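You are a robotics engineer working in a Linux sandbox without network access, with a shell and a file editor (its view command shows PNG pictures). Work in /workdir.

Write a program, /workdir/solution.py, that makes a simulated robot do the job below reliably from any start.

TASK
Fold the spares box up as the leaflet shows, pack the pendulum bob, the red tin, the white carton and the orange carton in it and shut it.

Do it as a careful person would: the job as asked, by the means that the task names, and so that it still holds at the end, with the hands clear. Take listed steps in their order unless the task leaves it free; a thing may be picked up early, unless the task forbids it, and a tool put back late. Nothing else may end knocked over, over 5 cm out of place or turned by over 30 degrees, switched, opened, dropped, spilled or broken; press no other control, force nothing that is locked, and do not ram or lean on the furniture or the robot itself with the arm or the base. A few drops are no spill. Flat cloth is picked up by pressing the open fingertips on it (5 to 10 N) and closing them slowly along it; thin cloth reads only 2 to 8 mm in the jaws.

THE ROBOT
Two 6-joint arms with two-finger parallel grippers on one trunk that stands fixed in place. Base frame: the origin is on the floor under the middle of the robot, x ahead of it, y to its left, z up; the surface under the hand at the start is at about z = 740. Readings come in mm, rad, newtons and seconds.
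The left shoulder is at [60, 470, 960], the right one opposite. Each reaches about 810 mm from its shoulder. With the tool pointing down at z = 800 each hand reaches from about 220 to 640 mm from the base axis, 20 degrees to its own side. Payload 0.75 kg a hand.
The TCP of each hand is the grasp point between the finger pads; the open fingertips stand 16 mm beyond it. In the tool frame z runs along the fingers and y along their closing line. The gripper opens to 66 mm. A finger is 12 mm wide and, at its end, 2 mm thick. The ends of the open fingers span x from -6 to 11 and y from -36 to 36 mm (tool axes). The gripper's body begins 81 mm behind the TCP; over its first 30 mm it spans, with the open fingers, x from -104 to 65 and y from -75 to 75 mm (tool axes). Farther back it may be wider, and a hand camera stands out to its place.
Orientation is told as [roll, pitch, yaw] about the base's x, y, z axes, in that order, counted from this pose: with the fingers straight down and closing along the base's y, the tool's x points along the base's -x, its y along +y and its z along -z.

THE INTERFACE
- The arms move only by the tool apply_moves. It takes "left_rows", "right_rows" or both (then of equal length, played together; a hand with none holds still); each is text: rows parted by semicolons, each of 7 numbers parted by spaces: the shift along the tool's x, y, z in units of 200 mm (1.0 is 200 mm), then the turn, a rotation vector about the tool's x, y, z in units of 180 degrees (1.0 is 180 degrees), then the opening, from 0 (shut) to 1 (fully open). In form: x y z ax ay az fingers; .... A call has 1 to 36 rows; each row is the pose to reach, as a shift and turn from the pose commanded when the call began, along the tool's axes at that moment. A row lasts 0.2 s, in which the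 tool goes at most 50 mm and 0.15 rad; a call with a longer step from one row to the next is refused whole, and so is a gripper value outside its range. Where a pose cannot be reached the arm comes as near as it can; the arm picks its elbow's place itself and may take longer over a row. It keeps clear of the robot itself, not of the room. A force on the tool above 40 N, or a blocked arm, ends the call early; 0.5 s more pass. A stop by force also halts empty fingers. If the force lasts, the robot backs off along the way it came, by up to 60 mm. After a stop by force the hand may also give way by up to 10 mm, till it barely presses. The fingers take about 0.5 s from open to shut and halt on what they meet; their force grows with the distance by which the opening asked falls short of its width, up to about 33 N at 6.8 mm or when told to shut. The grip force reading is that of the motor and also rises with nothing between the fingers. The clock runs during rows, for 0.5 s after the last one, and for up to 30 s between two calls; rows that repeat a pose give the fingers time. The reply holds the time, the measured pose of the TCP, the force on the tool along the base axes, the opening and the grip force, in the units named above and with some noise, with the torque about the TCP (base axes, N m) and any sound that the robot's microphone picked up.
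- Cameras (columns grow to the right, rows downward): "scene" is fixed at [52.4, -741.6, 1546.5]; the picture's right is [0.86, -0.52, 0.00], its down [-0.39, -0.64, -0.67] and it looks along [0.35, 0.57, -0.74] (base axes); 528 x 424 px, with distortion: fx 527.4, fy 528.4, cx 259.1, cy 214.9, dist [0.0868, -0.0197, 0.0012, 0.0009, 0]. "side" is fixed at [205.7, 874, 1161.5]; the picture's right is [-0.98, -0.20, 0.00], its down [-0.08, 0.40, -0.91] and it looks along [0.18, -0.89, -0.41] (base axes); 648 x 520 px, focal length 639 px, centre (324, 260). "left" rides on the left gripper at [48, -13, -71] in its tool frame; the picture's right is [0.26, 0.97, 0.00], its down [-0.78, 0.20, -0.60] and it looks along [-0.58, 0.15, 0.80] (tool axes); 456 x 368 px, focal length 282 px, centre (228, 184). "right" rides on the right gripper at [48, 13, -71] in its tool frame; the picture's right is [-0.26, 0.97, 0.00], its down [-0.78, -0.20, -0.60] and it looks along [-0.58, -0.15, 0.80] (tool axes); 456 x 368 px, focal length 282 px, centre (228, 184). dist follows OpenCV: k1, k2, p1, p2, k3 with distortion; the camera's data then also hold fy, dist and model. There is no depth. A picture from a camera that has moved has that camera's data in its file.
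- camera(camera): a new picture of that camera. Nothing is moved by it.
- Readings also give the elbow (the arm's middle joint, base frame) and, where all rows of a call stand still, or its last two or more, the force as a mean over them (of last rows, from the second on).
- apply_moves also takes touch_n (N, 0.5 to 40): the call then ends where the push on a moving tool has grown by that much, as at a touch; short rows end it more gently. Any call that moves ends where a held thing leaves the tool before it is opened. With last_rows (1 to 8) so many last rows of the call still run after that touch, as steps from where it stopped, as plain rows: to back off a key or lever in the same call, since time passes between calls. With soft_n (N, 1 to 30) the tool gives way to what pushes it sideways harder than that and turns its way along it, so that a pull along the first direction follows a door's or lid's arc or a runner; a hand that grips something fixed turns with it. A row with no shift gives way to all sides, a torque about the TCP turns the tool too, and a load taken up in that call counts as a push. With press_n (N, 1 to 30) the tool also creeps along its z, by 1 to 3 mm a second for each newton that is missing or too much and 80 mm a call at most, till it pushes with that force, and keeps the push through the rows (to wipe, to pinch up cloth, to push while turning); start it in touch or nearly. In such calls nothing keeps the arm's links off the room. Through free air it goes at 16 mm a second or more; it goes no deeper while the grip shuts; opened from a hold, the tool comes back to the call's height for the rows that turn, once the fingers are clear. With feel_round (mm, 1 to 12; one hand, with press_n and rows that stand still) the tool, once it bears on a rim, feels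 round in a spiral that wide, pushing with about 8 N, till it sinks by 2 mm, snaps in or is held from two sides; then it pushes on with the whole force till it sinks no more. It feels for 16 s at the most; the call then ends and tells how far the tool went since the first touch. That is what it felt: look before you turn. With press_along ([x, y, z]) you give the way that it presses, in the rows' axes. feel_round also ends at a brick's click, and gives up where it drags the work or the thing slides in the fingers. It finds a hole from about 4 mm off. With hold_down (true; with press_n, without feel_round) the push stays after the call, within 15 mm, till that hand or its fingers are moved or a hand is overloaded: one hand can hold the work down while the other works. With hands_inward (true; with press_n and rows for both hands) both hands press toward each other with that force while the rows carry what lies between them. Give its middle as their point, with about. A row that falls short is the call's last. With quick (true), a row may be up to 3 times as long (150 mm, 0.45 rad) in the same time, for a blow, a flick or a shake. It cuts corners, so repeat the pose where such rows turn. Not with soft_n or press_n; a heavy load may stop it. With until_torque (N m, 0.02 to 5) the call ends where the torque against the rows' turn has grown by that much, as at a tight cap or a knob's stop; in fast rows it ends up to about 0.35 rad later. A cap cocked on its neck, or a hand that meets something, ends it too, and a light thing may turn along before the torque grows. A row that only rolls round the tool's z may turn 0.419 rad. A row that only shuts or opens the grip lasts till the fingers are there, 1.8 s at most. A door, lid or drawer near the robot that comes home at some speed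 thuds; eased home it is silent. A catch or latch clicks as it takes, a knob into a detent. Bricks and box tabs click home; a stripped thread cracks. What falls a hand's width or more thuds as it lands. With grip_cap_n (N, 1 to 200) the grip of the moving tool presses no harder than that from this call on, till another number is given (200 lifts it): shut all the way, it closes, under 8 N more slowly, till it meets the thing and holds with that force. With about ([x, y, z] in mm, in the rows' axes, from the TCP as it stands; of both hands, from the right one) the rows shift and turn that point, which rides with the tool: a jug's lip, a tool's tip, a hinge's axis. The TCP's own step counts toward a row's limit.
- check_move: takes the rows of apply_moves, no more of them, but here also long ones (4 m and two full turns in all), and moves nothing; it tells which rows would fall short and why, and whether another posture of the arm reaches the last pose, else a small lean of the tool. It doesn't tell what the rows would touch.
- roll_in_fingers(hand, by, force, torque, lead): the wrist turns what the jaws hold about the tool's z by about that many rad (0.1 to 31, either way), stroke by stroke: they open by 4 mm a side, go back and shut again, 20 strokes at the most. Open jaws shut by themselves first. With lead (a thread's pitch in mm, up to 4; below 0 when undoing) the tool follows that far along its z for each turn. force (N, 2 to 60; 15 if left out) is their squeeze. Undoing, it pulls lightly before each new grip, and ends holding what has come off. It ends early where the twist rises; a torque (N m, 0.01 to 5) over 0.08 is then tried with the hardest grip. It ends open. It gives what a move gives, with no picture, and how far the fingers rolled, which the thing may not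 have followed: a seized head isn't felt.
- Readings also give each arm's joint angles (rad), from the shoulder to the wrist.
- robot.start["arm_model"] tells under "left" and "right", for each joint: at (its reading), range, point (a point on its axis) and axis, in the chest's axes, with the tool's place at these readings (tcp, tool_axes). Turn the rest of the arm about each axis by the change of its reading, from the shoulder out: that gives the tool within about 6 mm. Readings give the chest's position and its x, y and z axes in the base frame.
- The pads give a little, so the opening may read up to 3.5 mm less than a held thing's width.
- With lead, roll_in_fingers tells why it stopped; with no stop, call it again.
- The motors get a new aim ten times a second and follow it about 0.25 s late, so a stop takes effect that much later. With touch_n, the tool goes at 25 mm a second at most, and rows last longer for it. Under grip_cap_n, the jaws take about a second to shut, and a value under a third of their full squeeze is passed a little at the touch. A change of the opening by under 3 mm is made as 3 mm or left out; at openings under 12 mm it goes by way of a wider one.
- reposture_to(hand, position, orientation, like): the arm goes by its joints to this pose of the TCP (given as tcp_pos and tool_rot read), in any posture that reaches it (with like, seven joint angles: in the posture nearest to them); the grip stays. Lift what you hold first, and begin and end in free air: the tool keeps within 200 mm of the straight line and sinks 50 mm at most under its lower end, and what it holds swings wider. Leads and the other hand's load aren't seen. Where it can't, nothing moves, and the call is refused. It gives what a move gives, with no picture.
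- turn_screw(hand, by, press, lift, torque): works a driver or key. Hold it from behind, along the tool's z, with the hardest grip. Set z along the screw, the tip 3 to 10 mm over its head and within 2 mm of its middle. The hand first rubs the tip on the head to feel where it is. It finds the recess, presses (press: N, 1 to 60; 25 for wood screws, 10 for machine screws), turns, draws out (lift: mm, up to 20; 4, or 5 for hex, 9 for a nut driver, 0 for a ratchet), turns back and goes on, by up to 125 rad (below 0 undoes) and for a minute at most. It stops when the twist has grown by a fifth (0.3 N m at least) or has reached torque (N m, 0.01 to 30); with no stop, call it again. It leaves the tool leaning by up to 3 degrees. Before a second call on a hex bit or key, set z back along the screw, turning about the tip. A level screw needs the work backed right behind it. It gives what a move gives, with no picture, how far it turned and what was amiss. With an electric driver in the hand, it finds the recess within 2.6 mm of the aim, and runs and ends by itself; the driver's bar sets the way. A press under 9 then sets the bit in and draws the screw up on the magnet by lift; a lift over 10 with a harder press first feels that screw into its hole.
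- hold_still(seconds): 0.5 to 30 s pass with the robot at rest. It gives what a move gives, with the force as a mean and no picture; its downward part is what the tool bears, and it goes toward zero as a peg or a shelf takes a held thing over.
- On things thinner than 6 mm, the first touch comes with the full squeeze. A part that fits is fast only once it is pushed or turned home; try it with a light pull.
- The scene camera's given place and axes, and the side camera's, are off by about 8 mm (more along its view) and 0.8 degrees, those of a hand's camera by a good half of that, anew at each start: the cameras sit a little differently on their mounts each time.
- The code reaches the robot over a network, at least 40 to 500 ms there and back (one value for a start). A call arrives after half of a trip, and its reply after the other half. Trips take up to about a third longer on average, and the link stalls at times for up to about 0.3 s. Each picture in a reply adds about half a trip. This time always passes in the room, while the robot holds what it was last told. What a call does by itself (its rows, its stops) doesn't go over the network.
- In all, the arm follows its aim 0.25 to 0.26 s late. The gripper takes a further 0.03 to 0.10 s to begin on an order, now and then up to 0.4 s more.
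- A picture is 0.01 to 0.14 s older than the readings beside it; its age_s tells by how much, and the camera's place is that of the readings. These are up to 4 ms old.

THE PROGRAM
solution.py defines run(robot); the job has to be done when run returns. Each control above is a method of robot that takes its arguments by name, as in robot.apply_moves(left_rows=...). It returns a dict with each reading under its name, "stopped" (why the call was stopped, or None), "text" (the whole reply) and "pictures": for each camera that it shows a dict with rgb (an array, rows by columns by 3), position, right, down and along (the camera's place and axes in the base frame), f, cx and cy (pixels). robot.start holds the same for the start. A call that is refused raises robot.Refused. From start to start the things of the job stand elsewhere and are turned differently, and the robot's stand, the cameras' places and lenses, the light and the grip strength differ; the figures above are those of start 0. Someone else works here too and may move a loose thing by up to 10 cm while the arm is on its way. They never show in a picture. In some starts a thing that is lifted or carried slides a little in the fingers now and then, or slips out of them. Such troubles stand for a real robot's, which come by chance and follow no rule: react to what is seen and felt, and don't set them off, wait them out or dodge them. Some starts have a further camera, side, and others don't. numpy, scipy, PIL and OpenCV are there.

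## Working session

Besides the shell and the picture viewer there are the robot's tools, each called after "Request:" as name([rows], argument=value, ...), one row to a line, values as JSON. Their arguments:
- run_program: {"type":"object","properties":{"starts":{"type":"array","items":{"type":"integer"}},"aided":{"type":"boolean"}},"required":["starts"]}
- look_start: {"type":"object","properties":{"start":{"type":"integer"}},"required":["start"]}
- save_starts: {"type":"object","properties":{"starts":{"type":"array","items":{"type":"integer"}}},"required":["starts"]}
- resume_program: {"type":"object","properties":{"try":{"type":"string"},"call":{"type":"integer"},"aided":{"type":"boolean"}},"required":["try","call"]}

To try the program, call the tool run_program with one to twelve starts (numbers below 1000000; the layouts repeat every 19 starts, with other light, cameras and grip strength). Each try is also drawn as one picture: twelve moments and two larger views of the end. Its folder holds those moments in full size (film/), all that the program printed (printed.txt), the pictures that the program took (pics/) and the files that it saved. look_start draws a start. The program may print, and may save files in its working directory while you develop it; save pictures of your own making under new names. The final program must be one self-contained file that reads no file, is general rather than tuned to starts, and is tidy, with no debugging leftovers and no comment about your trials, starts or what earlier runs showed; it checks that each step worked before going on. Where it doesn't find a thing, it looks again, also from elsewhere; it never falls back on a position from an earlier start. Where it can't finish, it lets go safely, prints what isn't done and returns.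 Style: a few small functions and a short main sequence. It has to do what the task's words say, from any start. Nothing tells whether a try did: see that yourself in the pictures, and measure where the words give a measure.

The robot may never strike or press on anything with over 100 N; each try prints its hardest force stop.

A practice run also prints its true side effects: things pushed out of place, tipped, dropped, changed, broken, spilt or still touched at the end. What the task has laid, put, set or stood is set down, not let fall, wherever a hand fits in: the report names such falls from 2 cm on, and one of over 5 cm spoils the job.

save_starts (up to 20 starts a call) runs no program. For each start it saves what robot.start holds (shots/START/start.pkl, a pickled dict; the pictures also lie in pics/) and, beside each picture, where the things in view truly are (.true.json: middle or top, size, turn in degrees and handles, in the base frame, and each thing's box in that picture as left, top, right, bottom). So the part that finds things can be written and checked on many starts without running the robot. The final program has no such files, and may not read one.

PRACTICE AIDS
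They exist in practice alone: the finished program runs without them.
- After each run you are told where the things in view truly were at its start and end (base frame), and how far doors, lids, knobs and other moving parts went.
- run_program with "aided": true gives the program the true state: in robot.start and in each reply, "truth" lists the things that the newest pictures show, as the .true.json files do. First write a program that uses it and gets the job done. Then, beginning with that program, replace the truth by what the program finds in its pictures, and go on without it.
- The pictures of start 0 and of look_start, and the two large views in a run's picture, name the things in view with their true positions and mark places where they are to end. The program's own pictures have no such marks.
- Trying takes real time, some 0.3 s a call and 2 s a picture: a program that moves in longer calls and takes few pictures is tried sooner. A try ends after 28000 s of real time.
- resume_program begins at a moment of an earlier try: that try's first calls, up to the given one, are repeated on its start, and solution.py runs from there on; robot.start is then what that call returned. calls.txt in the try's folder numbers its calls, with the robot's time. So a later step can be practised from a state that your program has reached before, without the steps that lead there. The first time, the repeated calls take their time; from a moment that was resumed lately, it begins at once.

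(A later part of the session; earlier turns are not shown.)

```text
truly, at the start (base frame, mm): spares box middle [366.0, -196.0, 741.0], turned 145.0 degrees; pendulum bob middle [309.0, 168.0, 749.0], turned -81.0 degrees; spares box inside top [365.0, -198.0, 743.0], turned 145.0 degrees; red tin middle [414.0, 107.0, 749.0], turned -20.0 degrees; white carton middle [368.0, 372.0, 749.0], turned 79.0 degrees; orange carton middle [664.0, 173.0, 750.0], turned -105.0 degrees; pendulum spider middle [452.0, 380.0, 765.0], turned -92.0 degrees; spares box right front ear middle [339.0, -41.0, 741.0], turned to -0.0 degrees (shut 90.0, open 0.0); spares box right side middle [275.0, -133.0, 741.0], turned to 0.0 degrees (shut 90.0, open 0.0); spares box front wall middle [429.0, -105.0, 741.0], turned to -0.0 degrees (shut 90.0, open 0.0); spares box wall top middle [445.0, -82.0, 741.0], turned to -0.0 degrees (shut 90.0, open 0.0); spares box inner wall middle [461.0, -59.0, 741.0], turned to -0.0 degrees (shut 90.0, open 0.0); spares box right back ear middle [212.0, -224.0, 741.0], turned to 0.0 degrees (shut 90.0, open 0.0); spares box back wall middle [303.0, -288.0, 741.0], turned to -0.0 degrees (shut 90.0, open 0.0); spares box left front ear middle [521.0, -167.0, 741.0], turned to -0.0 degrees (shut 90.0, open 0.0); spares box left side middle [457.0, -260.0, 741.0], turned to 0.0 degrees (shut 90.0, open 0.0)
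truly, at the end (base frame, mm): spares box middle [366.0, 52.0, 741.0], turned -179.0 degrees; pendulum bob middle [331.0, 83.0, 752.0], turned -178.0 degrees; spares box inside top [366.0, 50.0, 743.0], turned -179.0 degrees; red tin middle [397.0, 93.0, 752.0], turned -10.0 degrees; white carton middle [407.0, 21.0, 752.0], turned 91.0 degrees; orange carton middle [335.0, 9.0, 753.0], turned -89.0 degrees; yellow carton middle [310.0, -585.0, 750.0], turned -10.0 degrees; pendulum spider middle [452.0, 380.0, 765.0], turned -92.0 degrees; green carton middle [450.0, -590.0, 749.0], turned 7.0 degrees; spares box wall top middle [364.0, 136.0, 790.0], turned to 91.0 degrees (shut 90.0, open 0.0); spares box front wall middle [364.0, 139.0, 766.0], turned to 89.4 degrees (shut 90.0, open 0.0); spares box right front ear middle [307.0, 134.0, 766.0], turned to 89.6 degrees (shut 90.0, open 0.0); spares box inner wall middle [364.0, 132.0, 766.0], turned to 88.2 degrees (shut 90.0, open 0.0); spares box lid flap middle [364.0, 127.0, 770.0], turned to 86.9 degrees (shut 90.0, open 0.0); spares box left front ear middle [421.0, 137.0, 766.0], turned to 89.6 degrees (shut 90.0, open 0.0); hour two tile middle [510.0, 620.0, 745.0], turned -95.0 degrees
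truly, parts that move: spares box right front ear turns from 90 (shut) to 0 (open) degrees: -0 at the start, -11.9 to 153.5 on the way, 89.6 at the end; spares box right side turns from 90 (shut) to 0 (open) degrees: 0 at the start, 0 to 140.2 on the way, 89.6 at the end; spares box front wall turns from 90 (shut) to 0 (open) degrees: -0 at the start, -0.2 to 90.6 on the way, 89.4 at the end; spares box wall top turns from 90 (shut) to 0 (open) degrees: -0 at the start, -0.5 to 110.2 on the way, 91 at the end; spares box inner wall turns from 90 (shut) to 0 (open) degrees: -0 at the start, -0 to 109 on the way, 88.2 at the end; spares box right back ear turns from 90 (shut) to 0 (open) degrees: 0 at the start, -11.8 to 154.5 on the way, 89.4 at the end; spares box back wall turns from 90 (shut) to 0 (open) degrees: -0 at the start, -0.2 to 90.6 on the way, 87.4 at the end; spares box left front ear turns from 90 (shut) to 0 (open) degrees: -0 at the start, -10.9 to 156.2 on the way, 89.6 at the end
The box is folded, packed and shut.

start 250: the program ran to its end; ended at 2073 s after 821 calls; force stops 0; side effects: none; picture: runs/127_start250/film.png
truly, at the start (base frame, mm): spares box middle [390.0, -164.0, 741.0], turned 164.0 degrees; pendulum bob middle [472.0, 149.0, 749.0], turned -8.0 degrees; spares box inside top [390.0, -165.0, 743.0], turned 164.0 degrees; red tin middle [422.0, 54.0, 749.0], turned -123.0 degrees; white carton middle [388.0, 319.0, 749.0], turned -88.0 degrees; orange carton middle [637.0, 106.0, 750.0], turned -164.0 degrees; spares box right side middle [283.0, -133.0, 741.0], turned to 0.0 degrees (shut 90.0, open 0.0); spares box right front ear middle [314.0, -25.0, 741.0], turned to -0.0 degrees (shut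 90.0, open 0.0); spares box front wall middle [421.0, -57.0, 741.0], turned to -0.0 degrees (shut 90.0, open 0.0); spares box right back ear middle [253.0, -240.0, 741.0], turned to 0.0 degrees (shut 90.0, open 0.0); spares box back wall middle [360.0, -271.0, 741.0], turned to -0.0 degrees (shut 90.0, open 0.0); spares box wall top middle [428.0, -30.0, 741.0], turned to -0.0 degrees (shut 90.0, open 0.0); pendulum spider middle [452.0, 330.0, 765.0], turned -92.0 degrees; spares box inner wall middle [436.0, -3.0, 741.0], turned to 0.0 degrees (shut 90.0, open 0.0); spares box left side middle [497.0, -194.0, 741.0], turned to 0.0 degrees (shut 90.0, open 0.0); spares box left front ear middle [528.0, -86.0, 741.0], turned to -0.0 degrees (shut 90.0, open 0.0)
truly, at the end (base frame, mm): spares box middle [370.0, 44.0, 741.0], turned 179.0 degrees; pendulum bob middle [337.0, 75.0, 752.0], turned 4.0 degrees; spares box inside top [370.0, 42.0, 743.0], turned 179.0 degrees; red tin middle [406.0, 83.0, 752.0], turned -108.0 degrees; white carton middle [412.0, 11.0, 752.0], turned -90.0 degrees; orange carton middle [338.0, 0.0, 753.0], turned 89.0 degrees; yellow carton middle [310.0, -635.0, 750.0], turned -10.0 degrees; pendulum spider middle [452.0, 330.0, 765.0], turned -92.0 degrees; green carton middle [450.0, -640.0, 749.0], turned 7.0 degrees; spares box wall top middle [371.0, 127.0, 790.0], turned to 90.8 degrees (shut 90.0, open 0.0); spares box right front ear middle [314.0, 128.0, 766.0], turned to 89.6 degrees (shut 90.0, open 0.0); hour two tile middle [510.0, 570.0, 745.0], turned -95.0 degrees; spares box front wall middle [371.0, 130.0, 766.0], turned to 89.4 degrees (shut 90.0, open 0.0); spares box inner wall middle [371.0, 123.0, 766.0],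 turned to 88.4 degrees (shut 90.0, open 0.0); spares box lid flap middle [371.0, 119.0, 764.0], turned to 85.9 degrees (shut 90.0, open 0.0); spares box left front ear middle [429.0, 126.0, 766.0], turned to 89.6 degrees (shut 90.0, open 0.0)
truly, parts that move: spares box right side turns from 90 (shut) to 0 (open) degrees: 0 at the start, 0 to 137.1 on the way, 89.6 at the end; spares box right front ear turns from 90 (shut) to 0 (open) degrees: -0 at the start, -5.2 to 151.6 on the way, 89.6 at the end; spares box front wall turns from 90 (shut) to 0 (open) degrees: -0 at the start, -0.5 to 90.6 on the way, 89.4 at the end; spares box right back ear turns from 90 (shut) to 0 (open) degrees: 0 at the start, -5.2 to 150.9 on the way, 89.9 at the end; spares box back wall turns from 90 (shut) to 0 (open) degrees: -0 at the start, -0.2 to 90.5 on the way, 88.4 at the end; spares box wall top turns from 90 (shut) to 0 (open) degrees: -0 at the start, -0.2 to 108.3 on the way, 90.8 at the end; spares box inner wall turns from 90 (shut) to 0 (open) degrees: 0 at the start, 0 to 108.4 on the way, 88.4 at the end; spares box left side turns from 90 (shut) to 0 (open) degrees: 0 at the start, 0 to 140.1 on the way, 89.6 at the end
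The box is folded, packed and shut.

start 251: the program ran to its end; ended at 2210 s after 833 calls; force stops 0; side effects: none; picture: runs/127_start251/film.png
truly, at the start (base frame, mm): spares box middle [392.0, -188.0, 741.0], turned 166.0 degrees; pendulum bob middle [412.0, 52.0, 749.0], turned -23.0 degrees; spares box inside top [392.0, -190.0, 743.0], turned 166.0 degrees; red tin middle [299.0, 163.0, 749.0], turned 131.0 degrees; white carton middle [269.0, 313.0, 749.0], turned 23.0 degrees; orange carton middle [610.0, 190.0, 750.0], turned -41.0 degrees; spares box right front ear middle [311.0, -53.0, 741.0], turned to -0.0 degrees (shut 90.0, open 0.0); spares box right side middle [284.0, -162.0, 741.0], turned to 0.0 degrees (shut 90.0, open 0.0); pendulum spider middle [402.0, 330.0, 765.0], turned -92.0 degrees; spares box inner wall middle [432.0, -27.0, 741.0], turned to 0.0 degrees (shut 90.0, open 0.0); spares box front wall middle [419.0, -80.0, 741.0], turned to -0.0 degrees (shut 90.0, open 0.0); spares box wall top middle [425.0, -53.0, 741.0], turned to -0.0 degrees (shut 90.0, open 0.0); spares box right back ear middle [258.0, -270.0, 741.0], turned to 0.0 degrees (shut 90.0, open 0.0); spares box back wall middle [366.0, -296.0, 741.0], turned to -0.0 degrees (shut 90.0, open 0.0); spares box left front ear middle [527.0, -105.0, 741.0], turned to -0.0 degrees (shut 90.0, open 0.0); spares box left side middle [500.0, -215.0, 741.0], turned to 0.0 degrees (shut 90.0, open 0.0)
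truly, at the end (base frame, mm): spares box middle [370.0, 34.0, 741.0], turned 179.0 degrees; pendulum bob middle [336.0, 68.0, 752.0], turned 0.0 degrees; spares box inside top [370.0, 32.0, 743.0], turned 179.0 degrees; red tin middle [407.0, 68.0, 752.0], turned 137.0 degrees; white carton middle [411.0, 2.0, 752.0], turned -90.0 degrees; orange carton middle [337.0, -10.0, 753.0], turned -92.0 degrees; pendulum spider middle [402.0, 330.0, 765.0], turned -92.0 degrees; yellow carton middle [260.0, -635.0, 750.0], turned -10.0 degrees; green carton middle [400.0, -640.0, 749.0], turned 7.0 degrees; hour two tile middle [460.0, 570.0, 745.0], turned -95.0 degrees; gilt bezel ring middle [570.0, 395.0, 748.0], turned -90.0 degrees; spares box wall top middle [371.0, 117.0, 791.0], turned to 86.2 degrees (shut 90.0, open 0.0); spares box right front ear middle [313.0, 118.0, 766.0], turned to 89.6 degrees (shut 90.0, open 0.0); spares box front wall middle [371.0, 121.0, 766.0], turned to 89.4 degrees (shut 90.0, open 0.0); spares box inner wall middle [371.0, 114.0, 767.0], turned to 92.9 degrees (shut 90.0, open 0.0); spares box lid flap middle [371.0, 109.0, 772.0], turned to 87.5 degrees (shut 90.0, open 0.0)
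truly, parts that move: spares box right front ear turns from 90 (shut) to 0 (open) degrees: -0 at the start, -7 to 150.7 on the way, 89.6 at the end; spares box right side turns from 90 (shut) to 0 (open) degrees: 0 at the start, 0 to 137.9 on the way, 89.6 at the end; spares box inner wall turns from 90 (shut) to 0 (open) degrees: 0 at the start, 0 to 108.7 on the way, 92.9 at the end; spares box front wall turns from 90 (shut) to 0 (open) degrees: -0 at the start, -0.8 to 90.6 on the way, 89.4 at the end; spares box wall top turns from 90 (shut) to 0 (open) degrees: -0 at the start, -0.7 to 106.1 on the way, 86.2 at the end; spares box right back ear turns from 90 (shut) to 0 (open) degrees: 0 at the start, -7 to 150 on the way, 89.4 at the end; spares box back wall turns from 90 (shut) to 0 (open) degrees: -0 at the start, -0.3 to 90.6 on the way, 87.4 at the end; spares box left front ear turns from 90 (shut) to 0 (open) degrees: -0 at the start, -13.2 to 152.9 on the way, 89.6 at the end
The box is folded, packed and shut.
```

View /workdir/runs/127_start245/film.png

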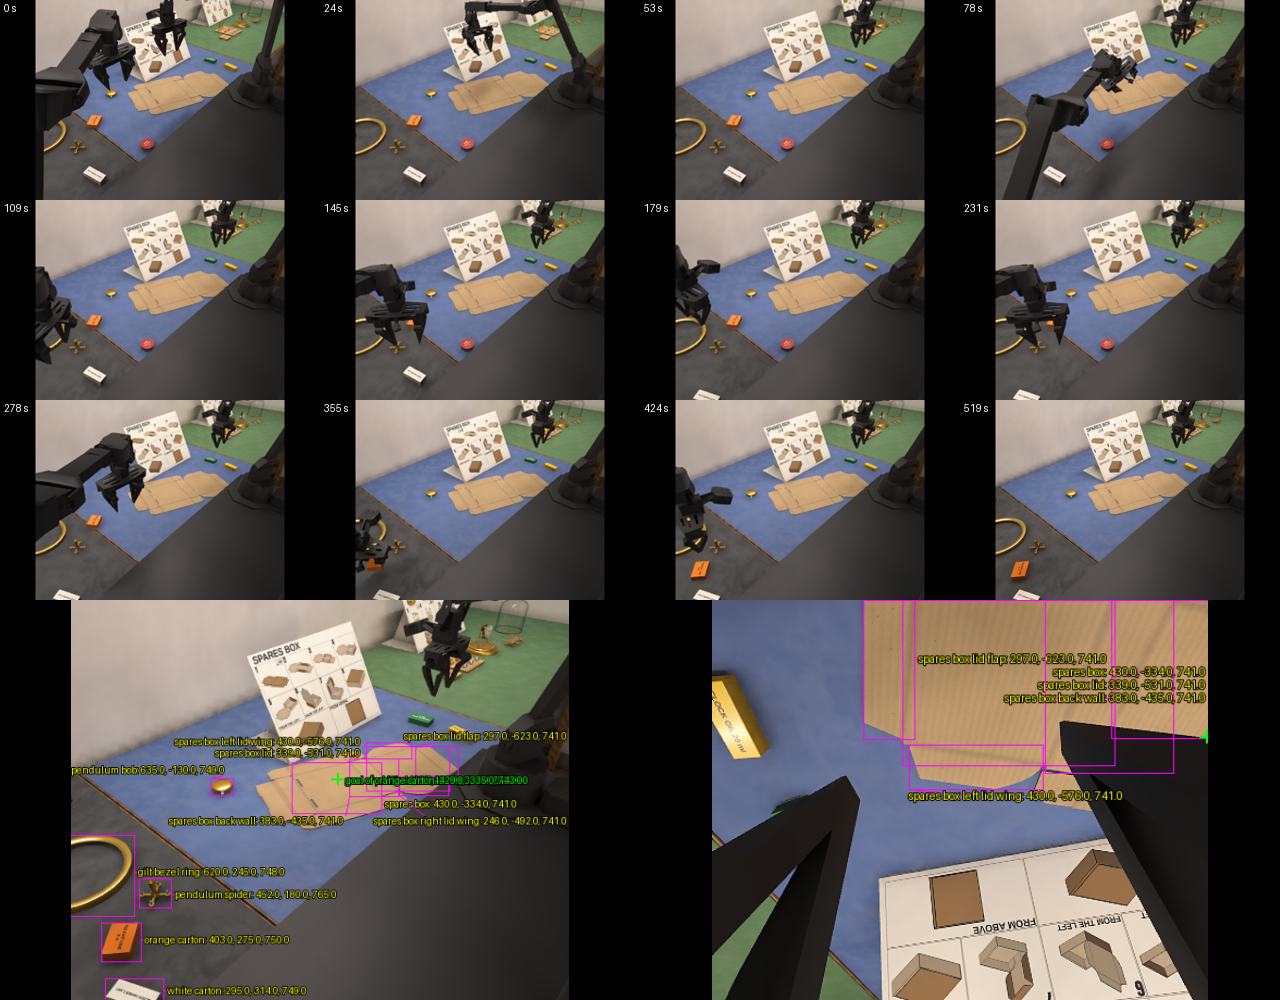

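```bash
cd /workdir; cp solution.py old/solution_127.py; cat src/carry.py src/look.py src/things.py
```

```text
from look import *

EVERYWHERE = (vec(190, -330, 0), vec(780, 620, 0))
SURVEY = [("left", (440, 90)), ("left", (390, 400)), ("right", (560, -90)), ("right", (330, 0))]
PARKING = (vec(305, 250, 0), vec(520, 600, 0))
MIDDLE = (vec(305, 20, 0), vec(520, 250, 0))
CELLS = {"pendulum bob": (-33, 31), "red tin": (34, 35), "white carton": (42, -36), "orange carton": (-32, -46)}
Grasp = namedtuple("Grasp", "arm thing R width cost")


def survey(job, places=SURVEY):
    """What lies on the table."""
    views = []
    for side, place in places:
        views += job.look(getattr(job.rig, side), vec(*place, TABLE), [(-40, -3, 0), (40, -3, 0)], 380)
    return Scene(views, job.box)


def locate(job, name, scene):
    """Where a thing lies; if it is not in the scene, add views from elsewhere."""
    for place in product((330, 560), (150, -150, 420)):
        thing = scene.find(name, *EVERYWHERE)
        if thing:
            return thing
        arm = job.left if place[1] > 0 else job.right
        scene = Scene(scene.views + job.look(arm, vec(*place, TABLE), [(-60, 0, 0), (0, 0, 0), (60, 0, 0)]), job.box)
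    thing = scene.find(name, *EVERYWHERE, 0.08)
    if not thing:
        raise Stuck(f"the {name} is not to be found")
    return thing


def look_closely(job, arm, thing):
    scene = Scene(job.look(arm, thing.place, [(-45, 0, 0), (45, 0, 0)], 250), job.box)
    return scene.find(thing.name, thing.place - 130, thing.place + 130, 0.05)


class Room:
    """How far each place on the table is from anything other than the thing to be moved."""

    def __init__(self, scene, box, thing):
        self.points = grid(*EVERYWHERE, 4, TABLE)
        solid = scene.solid(self.points, (12,))
        taken = np.uint8(solid > 0.4)
        kind, local = KINDS[thing.name], (self.points - thing.place) @ turn(Z, thing.yaw)
        taken[(abs(local[..., 0]) < kind.length / 2 + 14) & (abs(local[..., 1]) < kind.width / 2 + 9)] = 0
        self.to_things = 4 * cv2.distanceTransform(1 - taken, cv2.DIST_L2, 5)
        taken[np.isnan(solid)] = 1
        for outline in box.outlines():
            cv2.fillPoly(taken, [np.int32((outline - EVERYWHERE[0])[:, :2] / 4)], 1)
        self.to_any = 4 * cv2.distanceTransform(1 - taken, cv2.DIST_L2, 5)

    def crowding(self, spot):
        """By how many mm the fingertips and the hand's low parts come too near to things."""
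        body = put(spot.T, HULL[4:])
        tips = [tip_of(spot.T, spot.grip, finger) for finger in (1, -1)]
        points = np.vstack([tips, body[body[:, 2] < TABLE + 58]])
        free = np.nan_to_num(sample(self.to_things, (points[None, :, :2] - EVERYWHERE[0][:2]) / 4)[0], nan=99)
        return np.maximum(np.where(np.arange(len(points)) < 2, 12, 25) - free, 0).sum()

    def places(self, low, high):
        """Free places between two corners, the ones near the first corner first."""
        points, free = self.points[::5, ::5].reshape(-1, 3), self.to_any[::5, ::5].ravel()
        good = (free > 48) & np.all((points[:, :2] > low[:2]) & (points[:, :2] < high[:2]), 1)
        cost = np.linalg.norm((points - low)[:, :2] * (1, 0.5), axis=1) + 6 * np.maximum(66 - free, 0)
        return points[good][np.argsort(cost[good])]


def at_thing(place, R, opening, lift=0):
    """The Spot that has the fingertips astride a thing."""
    return hand(place + Z * (4.5 + lift) + 4.5 * R[:, 2] * (1, 1, 0), R, min(opening / GAP, 1))


def holds_on(thing, square):
    """Where the fingers may close on a thing: the angle to its length, a skew, the width there, how far off its middle they may be, and a cost."""
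    kind = KINDS[thing.name]
    if kind.length > kind.width:
        ways = [(90, skew, kind.width, 14, abs(skew)) for skew in ((0,) if square else (0, -14, 14, -28, 28))]
        return ways + ([] if square or kind.length > GAP - 5 else [(0, 0, kind.length, 9, 45)])
    if thing.name == "pendulum bob":
        return [(angle, 0, kind.width, 6, ((angle - 90) / 12) ** 2) for angle in range(30, 151, 15)]
    return [(angle, 0, kind.width, 6, 0) for angle in range(0, 180, 15)]


def grasps(arm, thing, room, slants, square=False):
    """The ways in which an arm can take a thing, the best first; a hand at full stretch takes it by its nearer end."""
    found, out = [], arm.out_to(thing.place)
    for (angle, skew, width, spare, cost), slant, flip, side in product(holds_on(thing, square), slants, (1, -1), (1, -1)):
        onward = turn(Z, thing.yaw + angle) @ Y * side
        R = turn(Z, skew) @ aimed(flip * np.cross(Z, onward), lean(onward, slant))
        cost += slant + 2 * max(abs(heading(-R[:, 0] @ turn(Z, heading(out)))) / 20 - 3, 0)
        for short in (0, spare) if slant > 25 and onward @ out > 0 else (0,):
            part = thing._replace(place=thing.place - short * onward)
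            found.append(Grasp(arm, part, R, width, cost + 2 * short + 3 * room.crowding(at_thing(part.place, R, width + 20))))
    for grasp in sorted(found, key=lambda grasp: grasp.cost):
        if arm.reaches(*[at_thing(grasp.thing.place + unit(out) * 8, grasp.R, GAP, lift) for lift in (0, 70)]):
            yield grasp


def holds(grasp):
    return abs(grasp.arm.width - grasp.width + 1) < 5.5 and grasp.arm.read("grasp_force") > 3


def carry(grasp, place, yaw, height):
    """Take a thing, carry it at a height, turn it by yaw and set it down at a place; false if it was missed or lost."""
    arm, start, wide = grasp.arm, grasp.thing.place, grasp.width + 20
    arm.travel(at_thing(start, grasp.R, wide, 70))
    arm.move(*[at_thing(start, grasp.R, wide)] * 2, *[at_thing(start, grasp.R, 0)] * 4, step=14)
    note("grasp", arm)
    here, R = start, grasp.R
    if holds(grasp):
        arm.move(at_thing(start, R, 0, height), step=20, free=True)
    if holds(grasp):
        here, R = place, turn(Z, yaw) @ R
        arm.travel(at_thing(place, R, 0, height), over=0)
    done = holds(grasp)
    if done:
        arm.move(*[at_thing(place, R, 0, 0.5)] * 2, step=10)
        done = holds(grasp)
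        note("set", arm)
    loose = Spot(arm.pose, min((grasp.width + 9) / GAP, 1))
    arm.move(loose, loose, loose, at_thing(here, R, loose.grip * GAP, 80), step=20, free=True)
    return done


def way_aside(arm, thing, room):
    """A grasp, a place and a turn that bring a thing to the left hand's side of the table, or nearer to it if the hand has to lean far."""
    choice = [grasp for slant in (0, 10, 20, 30, 38, 45) for grasp in islice(grasps(arm, thing, room, (slant,)), 3)]
    for allowed, grasp, swivel in product((0, 25), sorted(choice, key=lambda grasp: grasp.cost)[:12], (0, -25, 25)):
        upright = arm.side == "left" and grasp.R[2, 2] < -0.9
        for place in room.places(*(PARKING if upright else MIDDLE)):
            yaw = heading(arm.out_to(place) @ turn(Z, heading(arm.out_to(thing.place)))) + swivel
            down = at_thing(place, turn(Z, yaw) @ grasp.R, grasp.width + 9)
            if room.crowding(down) <= allowed and arm.reaches(down, raised(down, TABLE + 100)):
                return grasp, place, yaw


def set_aside(job, scene, thing):
    room = Room(scene, job.box, thing)
    ways = [way for way in (way_aside(arm, thing, room) for arm in (job.left, job.right)) if way]
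    if not ways:
        raise Stuck(f"the {thing.name} is out of reach")
    arm = min((way[0] for way in ways), key=lambda grasp: grasp.cost + 25 * (grasp.arm is job.right)).arm
    thing = look_closely(job, arm, thing)
    way = thing and way_aside(arm, thing, room)
    if way:
        note("aside", *way[:2])
        carry(*way, 58)


def clear_table(job):
    """Bring the things to be packed out of the way of the folding."""
    for _ in range(14):
        scene = survey(job)
        things = [locate(job, name, scene) for name in KINDS]
        astray = [thing for thing in things if thing.place[1] < PARKING[0][1] - 15 or thing.place[0] > PARKING[1][0] + 15]
        if not astray:
            return
        set_aside(job, scene, min(astray, key=lambda thing: np.linalg.norm(job.left.out_to(thing.place))))
    raise Stuck("the things could not be set aside")


def put_in(job, scene, thing):
    """Carry a thing to its cell in the box, and tell whether it got there; one that lies awkwardly is only set down elsewhere."""
    arm, room = job.left, Room(scene, job.box, thing)
    thing = look_closely(job, arm, thing)
    if not thing:
        return False
    for grasp, half in product(grasps(arm, thing, room, (0, 8, 16), square=True), (0, 180)):
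        yaw = heading(job.box.along(1, 0, 0)) - heading(grasp.R[:, 1]) + half
        place = job.box.at(*CELLS[thing.name], CARD) - turn(Z, thing.yaw + yaw) @ X * 5 * (thing.name == "pendulum bob")
        down = at_thing(place, turn(Z, yaw) @ grasp.R, grasp.width + 9)
        if arm.strain(down, raised(down, TABLE + 105), down._replace(T=frame(unit(arm.out_to(place)) * 8) @ down.T)) < 2.4:
            note("pack", grasp, place)
            return carry(grasp, place, yaw, 68)
    set_aside(job, scene, thing)
    return False


def seen_in_box(job, name, filled):
    """Whether a thing shows in the box, clear of the cells that are already filled."""
    def where(points):
        apart = [np.linalg.norm(points - job.box.at(*cell, 0), axis=-1) > 32 for cell in filled]
        return np.all([job.box.contains(points), *apart], 0)
    middle = job.box.at(0, 0, 0)
    scene = Scene(job.look(job.left, middle + 20 * Z, [(-50, 8, 0), (0, 15, 0), (50, 8, 0)], 280), job.box)
    return scene.find(name, middle - 110, middle + 110, 0.15, where)


def pack_thing(job, name, filled):
    """A thing is packed once it shows in the box, or was set down there and is gone from its old place."""
    for _ in range(6):
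        scene = survey(job, SURVEY[:2])
        thing = locate(job, name, scene)
        job.see(job.left, 0)
        carried = put_in(job, scene, thing)
        if seen_in_box(job, name, filled) or carried and not look_closely(job, job.left, thing):
            return
    raise Stuck(f"the {name} could not be packed")


def pack(job):
    for count, name in enumerate(CELLS):
        pack_thing(job, name, list(CELLS.values())[:count])
from things import *

HANDY = {"left": vec(340, 260, 950), "right": vec(340, -400, 950)}
TURNS = [(-70, 10, -20), (-60, -10, 25), (-25, 30, 0), (-10, -15, -30), (10, -15, 30), (25, 30, 0), (60, -10, -25), (70, 10, 20)]


class Job:
    """The robot, its cameras, and what it knows of the box."""

    def __init__(self, robot):
        self.rig = Rig(robot)
        self.left, self.right = self.rig.left, self.rig.right
        self.gains = {name: cast_of(picture["rgb"]) for name, picture in robot.start["pictures"].items()}
        self.box = None

    def view(self, name):
        return View(self.rig.robot.camera(camera=name)["pictures"][name], self.gains[name], getattr(self.rig, name, None))

    def look(self, arm, target, turns, distance=330):
        """Views of a target between the open fingers, with the wrist at about each yaw, pitch and roll."""
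        views, sight = [], arm.mount[:3, :3] @ turn(X, 6) @ Z
        for yaw, pitch, roll in turns:
            R = turn(Z, heading(arm.out_to(target)) + yaw) @ turn(Y, pitch) @ turn(X, roll) @ aimed(Y)
            wish = np.clip(target - R @ (sight * distance + arm.mount[:3, 3]), (280, -999, self.rig.headroom + 30), (470, 999, 1150))
            for retreat in np.arange(0, 0.8, 0.08):
                place = wish + retreat * (HANDY[arm.side] - wish)
                swivel = Rotation.align_vectors([unit(target - place - R @ arm.mount[:3, 3])], [R @ sight])[0].as_matrix()
                spot = Spot(frame(place, swivel @ R), 1)
                if arm.reaches(spot):
                    arm.travel(spot)
                    views.append(self.view(arm.side))
                    break
        return views

    def know(self, box):
        self.box = box
        self.rig.headroom = max(np.vstack(box.outlines())[:, 2].max() + 50, TABLE + 100)

    def see(self, arm, v, doubts=()):
        """Look at the box about v and bring its place and creases up to date; doubts gives creases' least, likely and greatest angles."""
        doubts = dict(doubts)
        self.know(self.box.bent({name: angles[1] for name, angles in doubts.items()}))
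        box, views = self.box, []
        for turns in ([(-35, 12, 0), (35, 12, 0)], [(0, 25, 0), (60, 5, 15)], [(-60, 5, -15), (0, -10, 0)]):
            views = views[-1:] + self.look(arm, box.at(0, v, 20), turns)
            for lost in (False, True):
                box = search_box(views, self.box.angles) if lost else box
                fit = refit(views, box, {name: angles[::2] for name, angles in doubts.items()})
                mat, _, card = overlap(views, fit.box)
                note("see", fit, card, mat, lost)
                if sum(fit.matched.values()) > 90 and mat < 0.012 * card:
                    return self.know(Box(level(fit.box.T), fit.box.angles))
        raise Stuck("the box is not to be seen as it should be")


def calibrate_arms(job):
    """Learn from the flat blank how far the arms' readings are off."""
    for _ in range(3):
        sightings = []
        for arm, v in ((job.right, -40), (job.left, 20)):
            fits = [(view, fit_box([view], search_box([view]), FREE)) for view in job.look(arm, job.box.at(0, v, 0), TURNS, 310)]
            note("sighted", fits)
            sightings += [(view, fit) for view, fit in fits if sum(fit.matched.values()) > 60]
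        while min(sum(view.arm is arm for view, _ in sightings) for arm in (job.left, job.right)) >= 4:
            box, misses = calibrate(sightings)
            if misses.max() < 2:
                job.know(box)
                note("calibrated", misses)
                return
            del sightings[misses.argmax()]
    raise Stuck("the flat blank is not to be found")


def find_blank(job):
    views = [job.view("scene"), job.view("right")]
    job.know(search_box(views + job.look(job.right, vec(400, -280, TABLE), [(-30, 10, 0), (30, 10, 0)], 400)))
    calibrate_arms(job)
from sight import *

Kind = namedtuple("Kind", "length width heights hues enough")
KINDS = {
    "pendulum bob": Kind(55, 55, (5, 12), (70, 105), 0.5),
    "red tin": Kind(52, 52, (3, 19), (-25, 30), 0.4),
    "white carton": Kind(75, 30, (3, 19), None, 0.55),
    "orange carton": Kind(60, 45, (3, 20), (33, 70), 0.58),
}
Thing = namedtuple("Thing", "name place yaw")
CARD_CHROMA, WHITE_CHROMA = vec(0.17, 0.22), vec(-0.02, -0.08)


def oddness(view, box):
    """How surely each pixel shows something that is neither mat nor box."""
    least, hidden = view.rgb.min(2), np.isnan(view.warmth)
    usual = cv2.medianBlur(np.uint8(np.where(hidden, np.median(least[~hidden]), least).clip(0, 255)), 151)
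    off_mat = np.maximum((view.warmth - 0.05) / 0.3, (np.log((least + 4) / (usual + 4.0)) - 0.25) / 0.3)
    on_box = cv2.dilate(view.covered(box.outlines()), np.ones((5, 5))) > 0
    light = view.rgb[..., 0] / np.percentile(np.r_[view.rgb[on_box & (view.card > 0), 0], 255], 85)
    tinted = np.minimum((np.linalg.norm(view.chroma - CARD_CHROMA, axis=2) - 0.12) / 0.12, (light - 0.42) / 0.15)
    off_card = np.maximum(np.minimum(tinted, (view.warmth - 0.75 * MAT) / 0.1), (light - 1.1) / 0.08)
    return np.float32(np.where(on_box, off_card, off_mat + view.glare).clip(0, 1))


def seen_mean(maps):
    """The mean of maps where they show anything."""
    count = np.isfinite(maps).sum(0)
    return np.float32(np.nansum(maps, 0) / np.where(count, count, np.nan))


def template(kind, yaw, step):
    """Weights that add up to one over a thing's shape and to minus one round it."""
    offsets = np.arange(-round(48 / step), round(48 / step) + 1) * step
    along, across, _ = np.moveaxis(np.stack(np.meshgrid(offsets, offsets, 0), -1)[:, :, 0] @ turn(Z, yaw), -1, 0)
    outside = np.hypot(along, across) - kind.width / 2
    if kind.length > kind.width:
        outside = np.maximum(abs(along) - kind.length / 2, abs(across) - kind.width / 2)
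    inner, ring = (np.clip(0.5 - (outside - rim) / step, 0, 1) for rim in (0, 7))
    return np.float32(inner / inner.sum() - (ring - inner) / (ring - inner).sum())


class Scene:
    """What some views show of the loose things on the table."""

    def __init__(self, views, box):
        self.views, self.box, self.odd = views, box, [oddness(view, box) for view in views]

    def solid(self, points, heights):
        """How surely something fills the room over points of the table, at all of these heights."""
        return seen_mean([np.min([view.rectified(odd, points + Z * height) for height in heights], 0) for view, odd in zip(self.views, self.odd)])

    def colour(self, points, blur):
        """The strength and hue of the things' colour round points; what glares counts least."""
        sums = 0
        for view, odd in zip(self.views, self.odd):
            tint = view.chroma - WHITE_CHROMA
            weight = odd ** 2 * (np.sum(tint ** 2, 2) + 0.02) * np.where(view.glare, 0.15, 1)
            sums += np.nan_to_num(view.rectified(np.float32(np.dstack([tint, odd * 0 + 1]) * weight[..., None]), points))
        red, yellow, weight = np.moveaxis(cv2.GaussianBlur(sums, (0, 0), blur), -1, 0)
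        return np.hypot(red, yellow) / (weight + 1e-9), np.arctan2(yellow, red) / DEG

    def match(self, kind, points, yaws, where):
        """The score, place and turn at which a kind's shape and colour fit best."""
        step, found = points[0, 1, 0] - points[0, 0, 0], []
        solid = np.nan_to_num(self.solid(points, kind.heights), nan=0.3)
        strength, hue = self.colour(points + Z * kind.heights[-1], 13 / step)
        coloured = strength < 0.2 if kind.hues is None else (strength > 0.15) & (kind.hues[0] < hue) & (hue < kind.hues[1])
        allowed = coloured & (where(points) if where else ~self.box.contains(points))
        for yaw in yaws if kind.length > kind.width else (0,):
            _, score, _, (column, row) = cv2.minMaxLoc(cv2.filter2D(solid, -1, template(kind, yaw, step)) * allowed)
            found.append((score, points[row, column], yaw))
        return max(found, key=lambda hit: hit[0])

    def find(self, name, low, high, leeway=0, where=None):
        """The thing of that name between two corners, or None; it is sought outside the box, or at the points that pass the test where."""
        kind = KINDS[name]
        _, place, yaw = self.match(kind, grid(low, high, 3, TABLE), range(0, 180, 10), where)
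        score, place, yaw = self.match(kind, grid(place - 56, place + 56, 1, TABLE), range(yaw - 8, yaw + 9), where)
        if name == "pendulum bob":
            tab = self.solid(place + np.array([[(r * np.cos(a), r * np.sin(a), 0) for a in np.arange(0, 360, 5) * DEG] for r in (32, 35)]), (9,))
            yaw = 5 * np.argmax(sum(np.roll(np.nansum(tab, 0), shift) for shift in (-2, -1, 0, 1, 2)))
        note("find", name, place, yaw, score)
        return Thing(name, place, yaw) if score > kind.enough - leeway else None
```

Request:
save_starts(starts=[245])

```text
shots/245: start.pkl, pics/000_scene.true.json, pics/000_right.true.json, pics/000_left.true.json, pics/000_side.true.json
```

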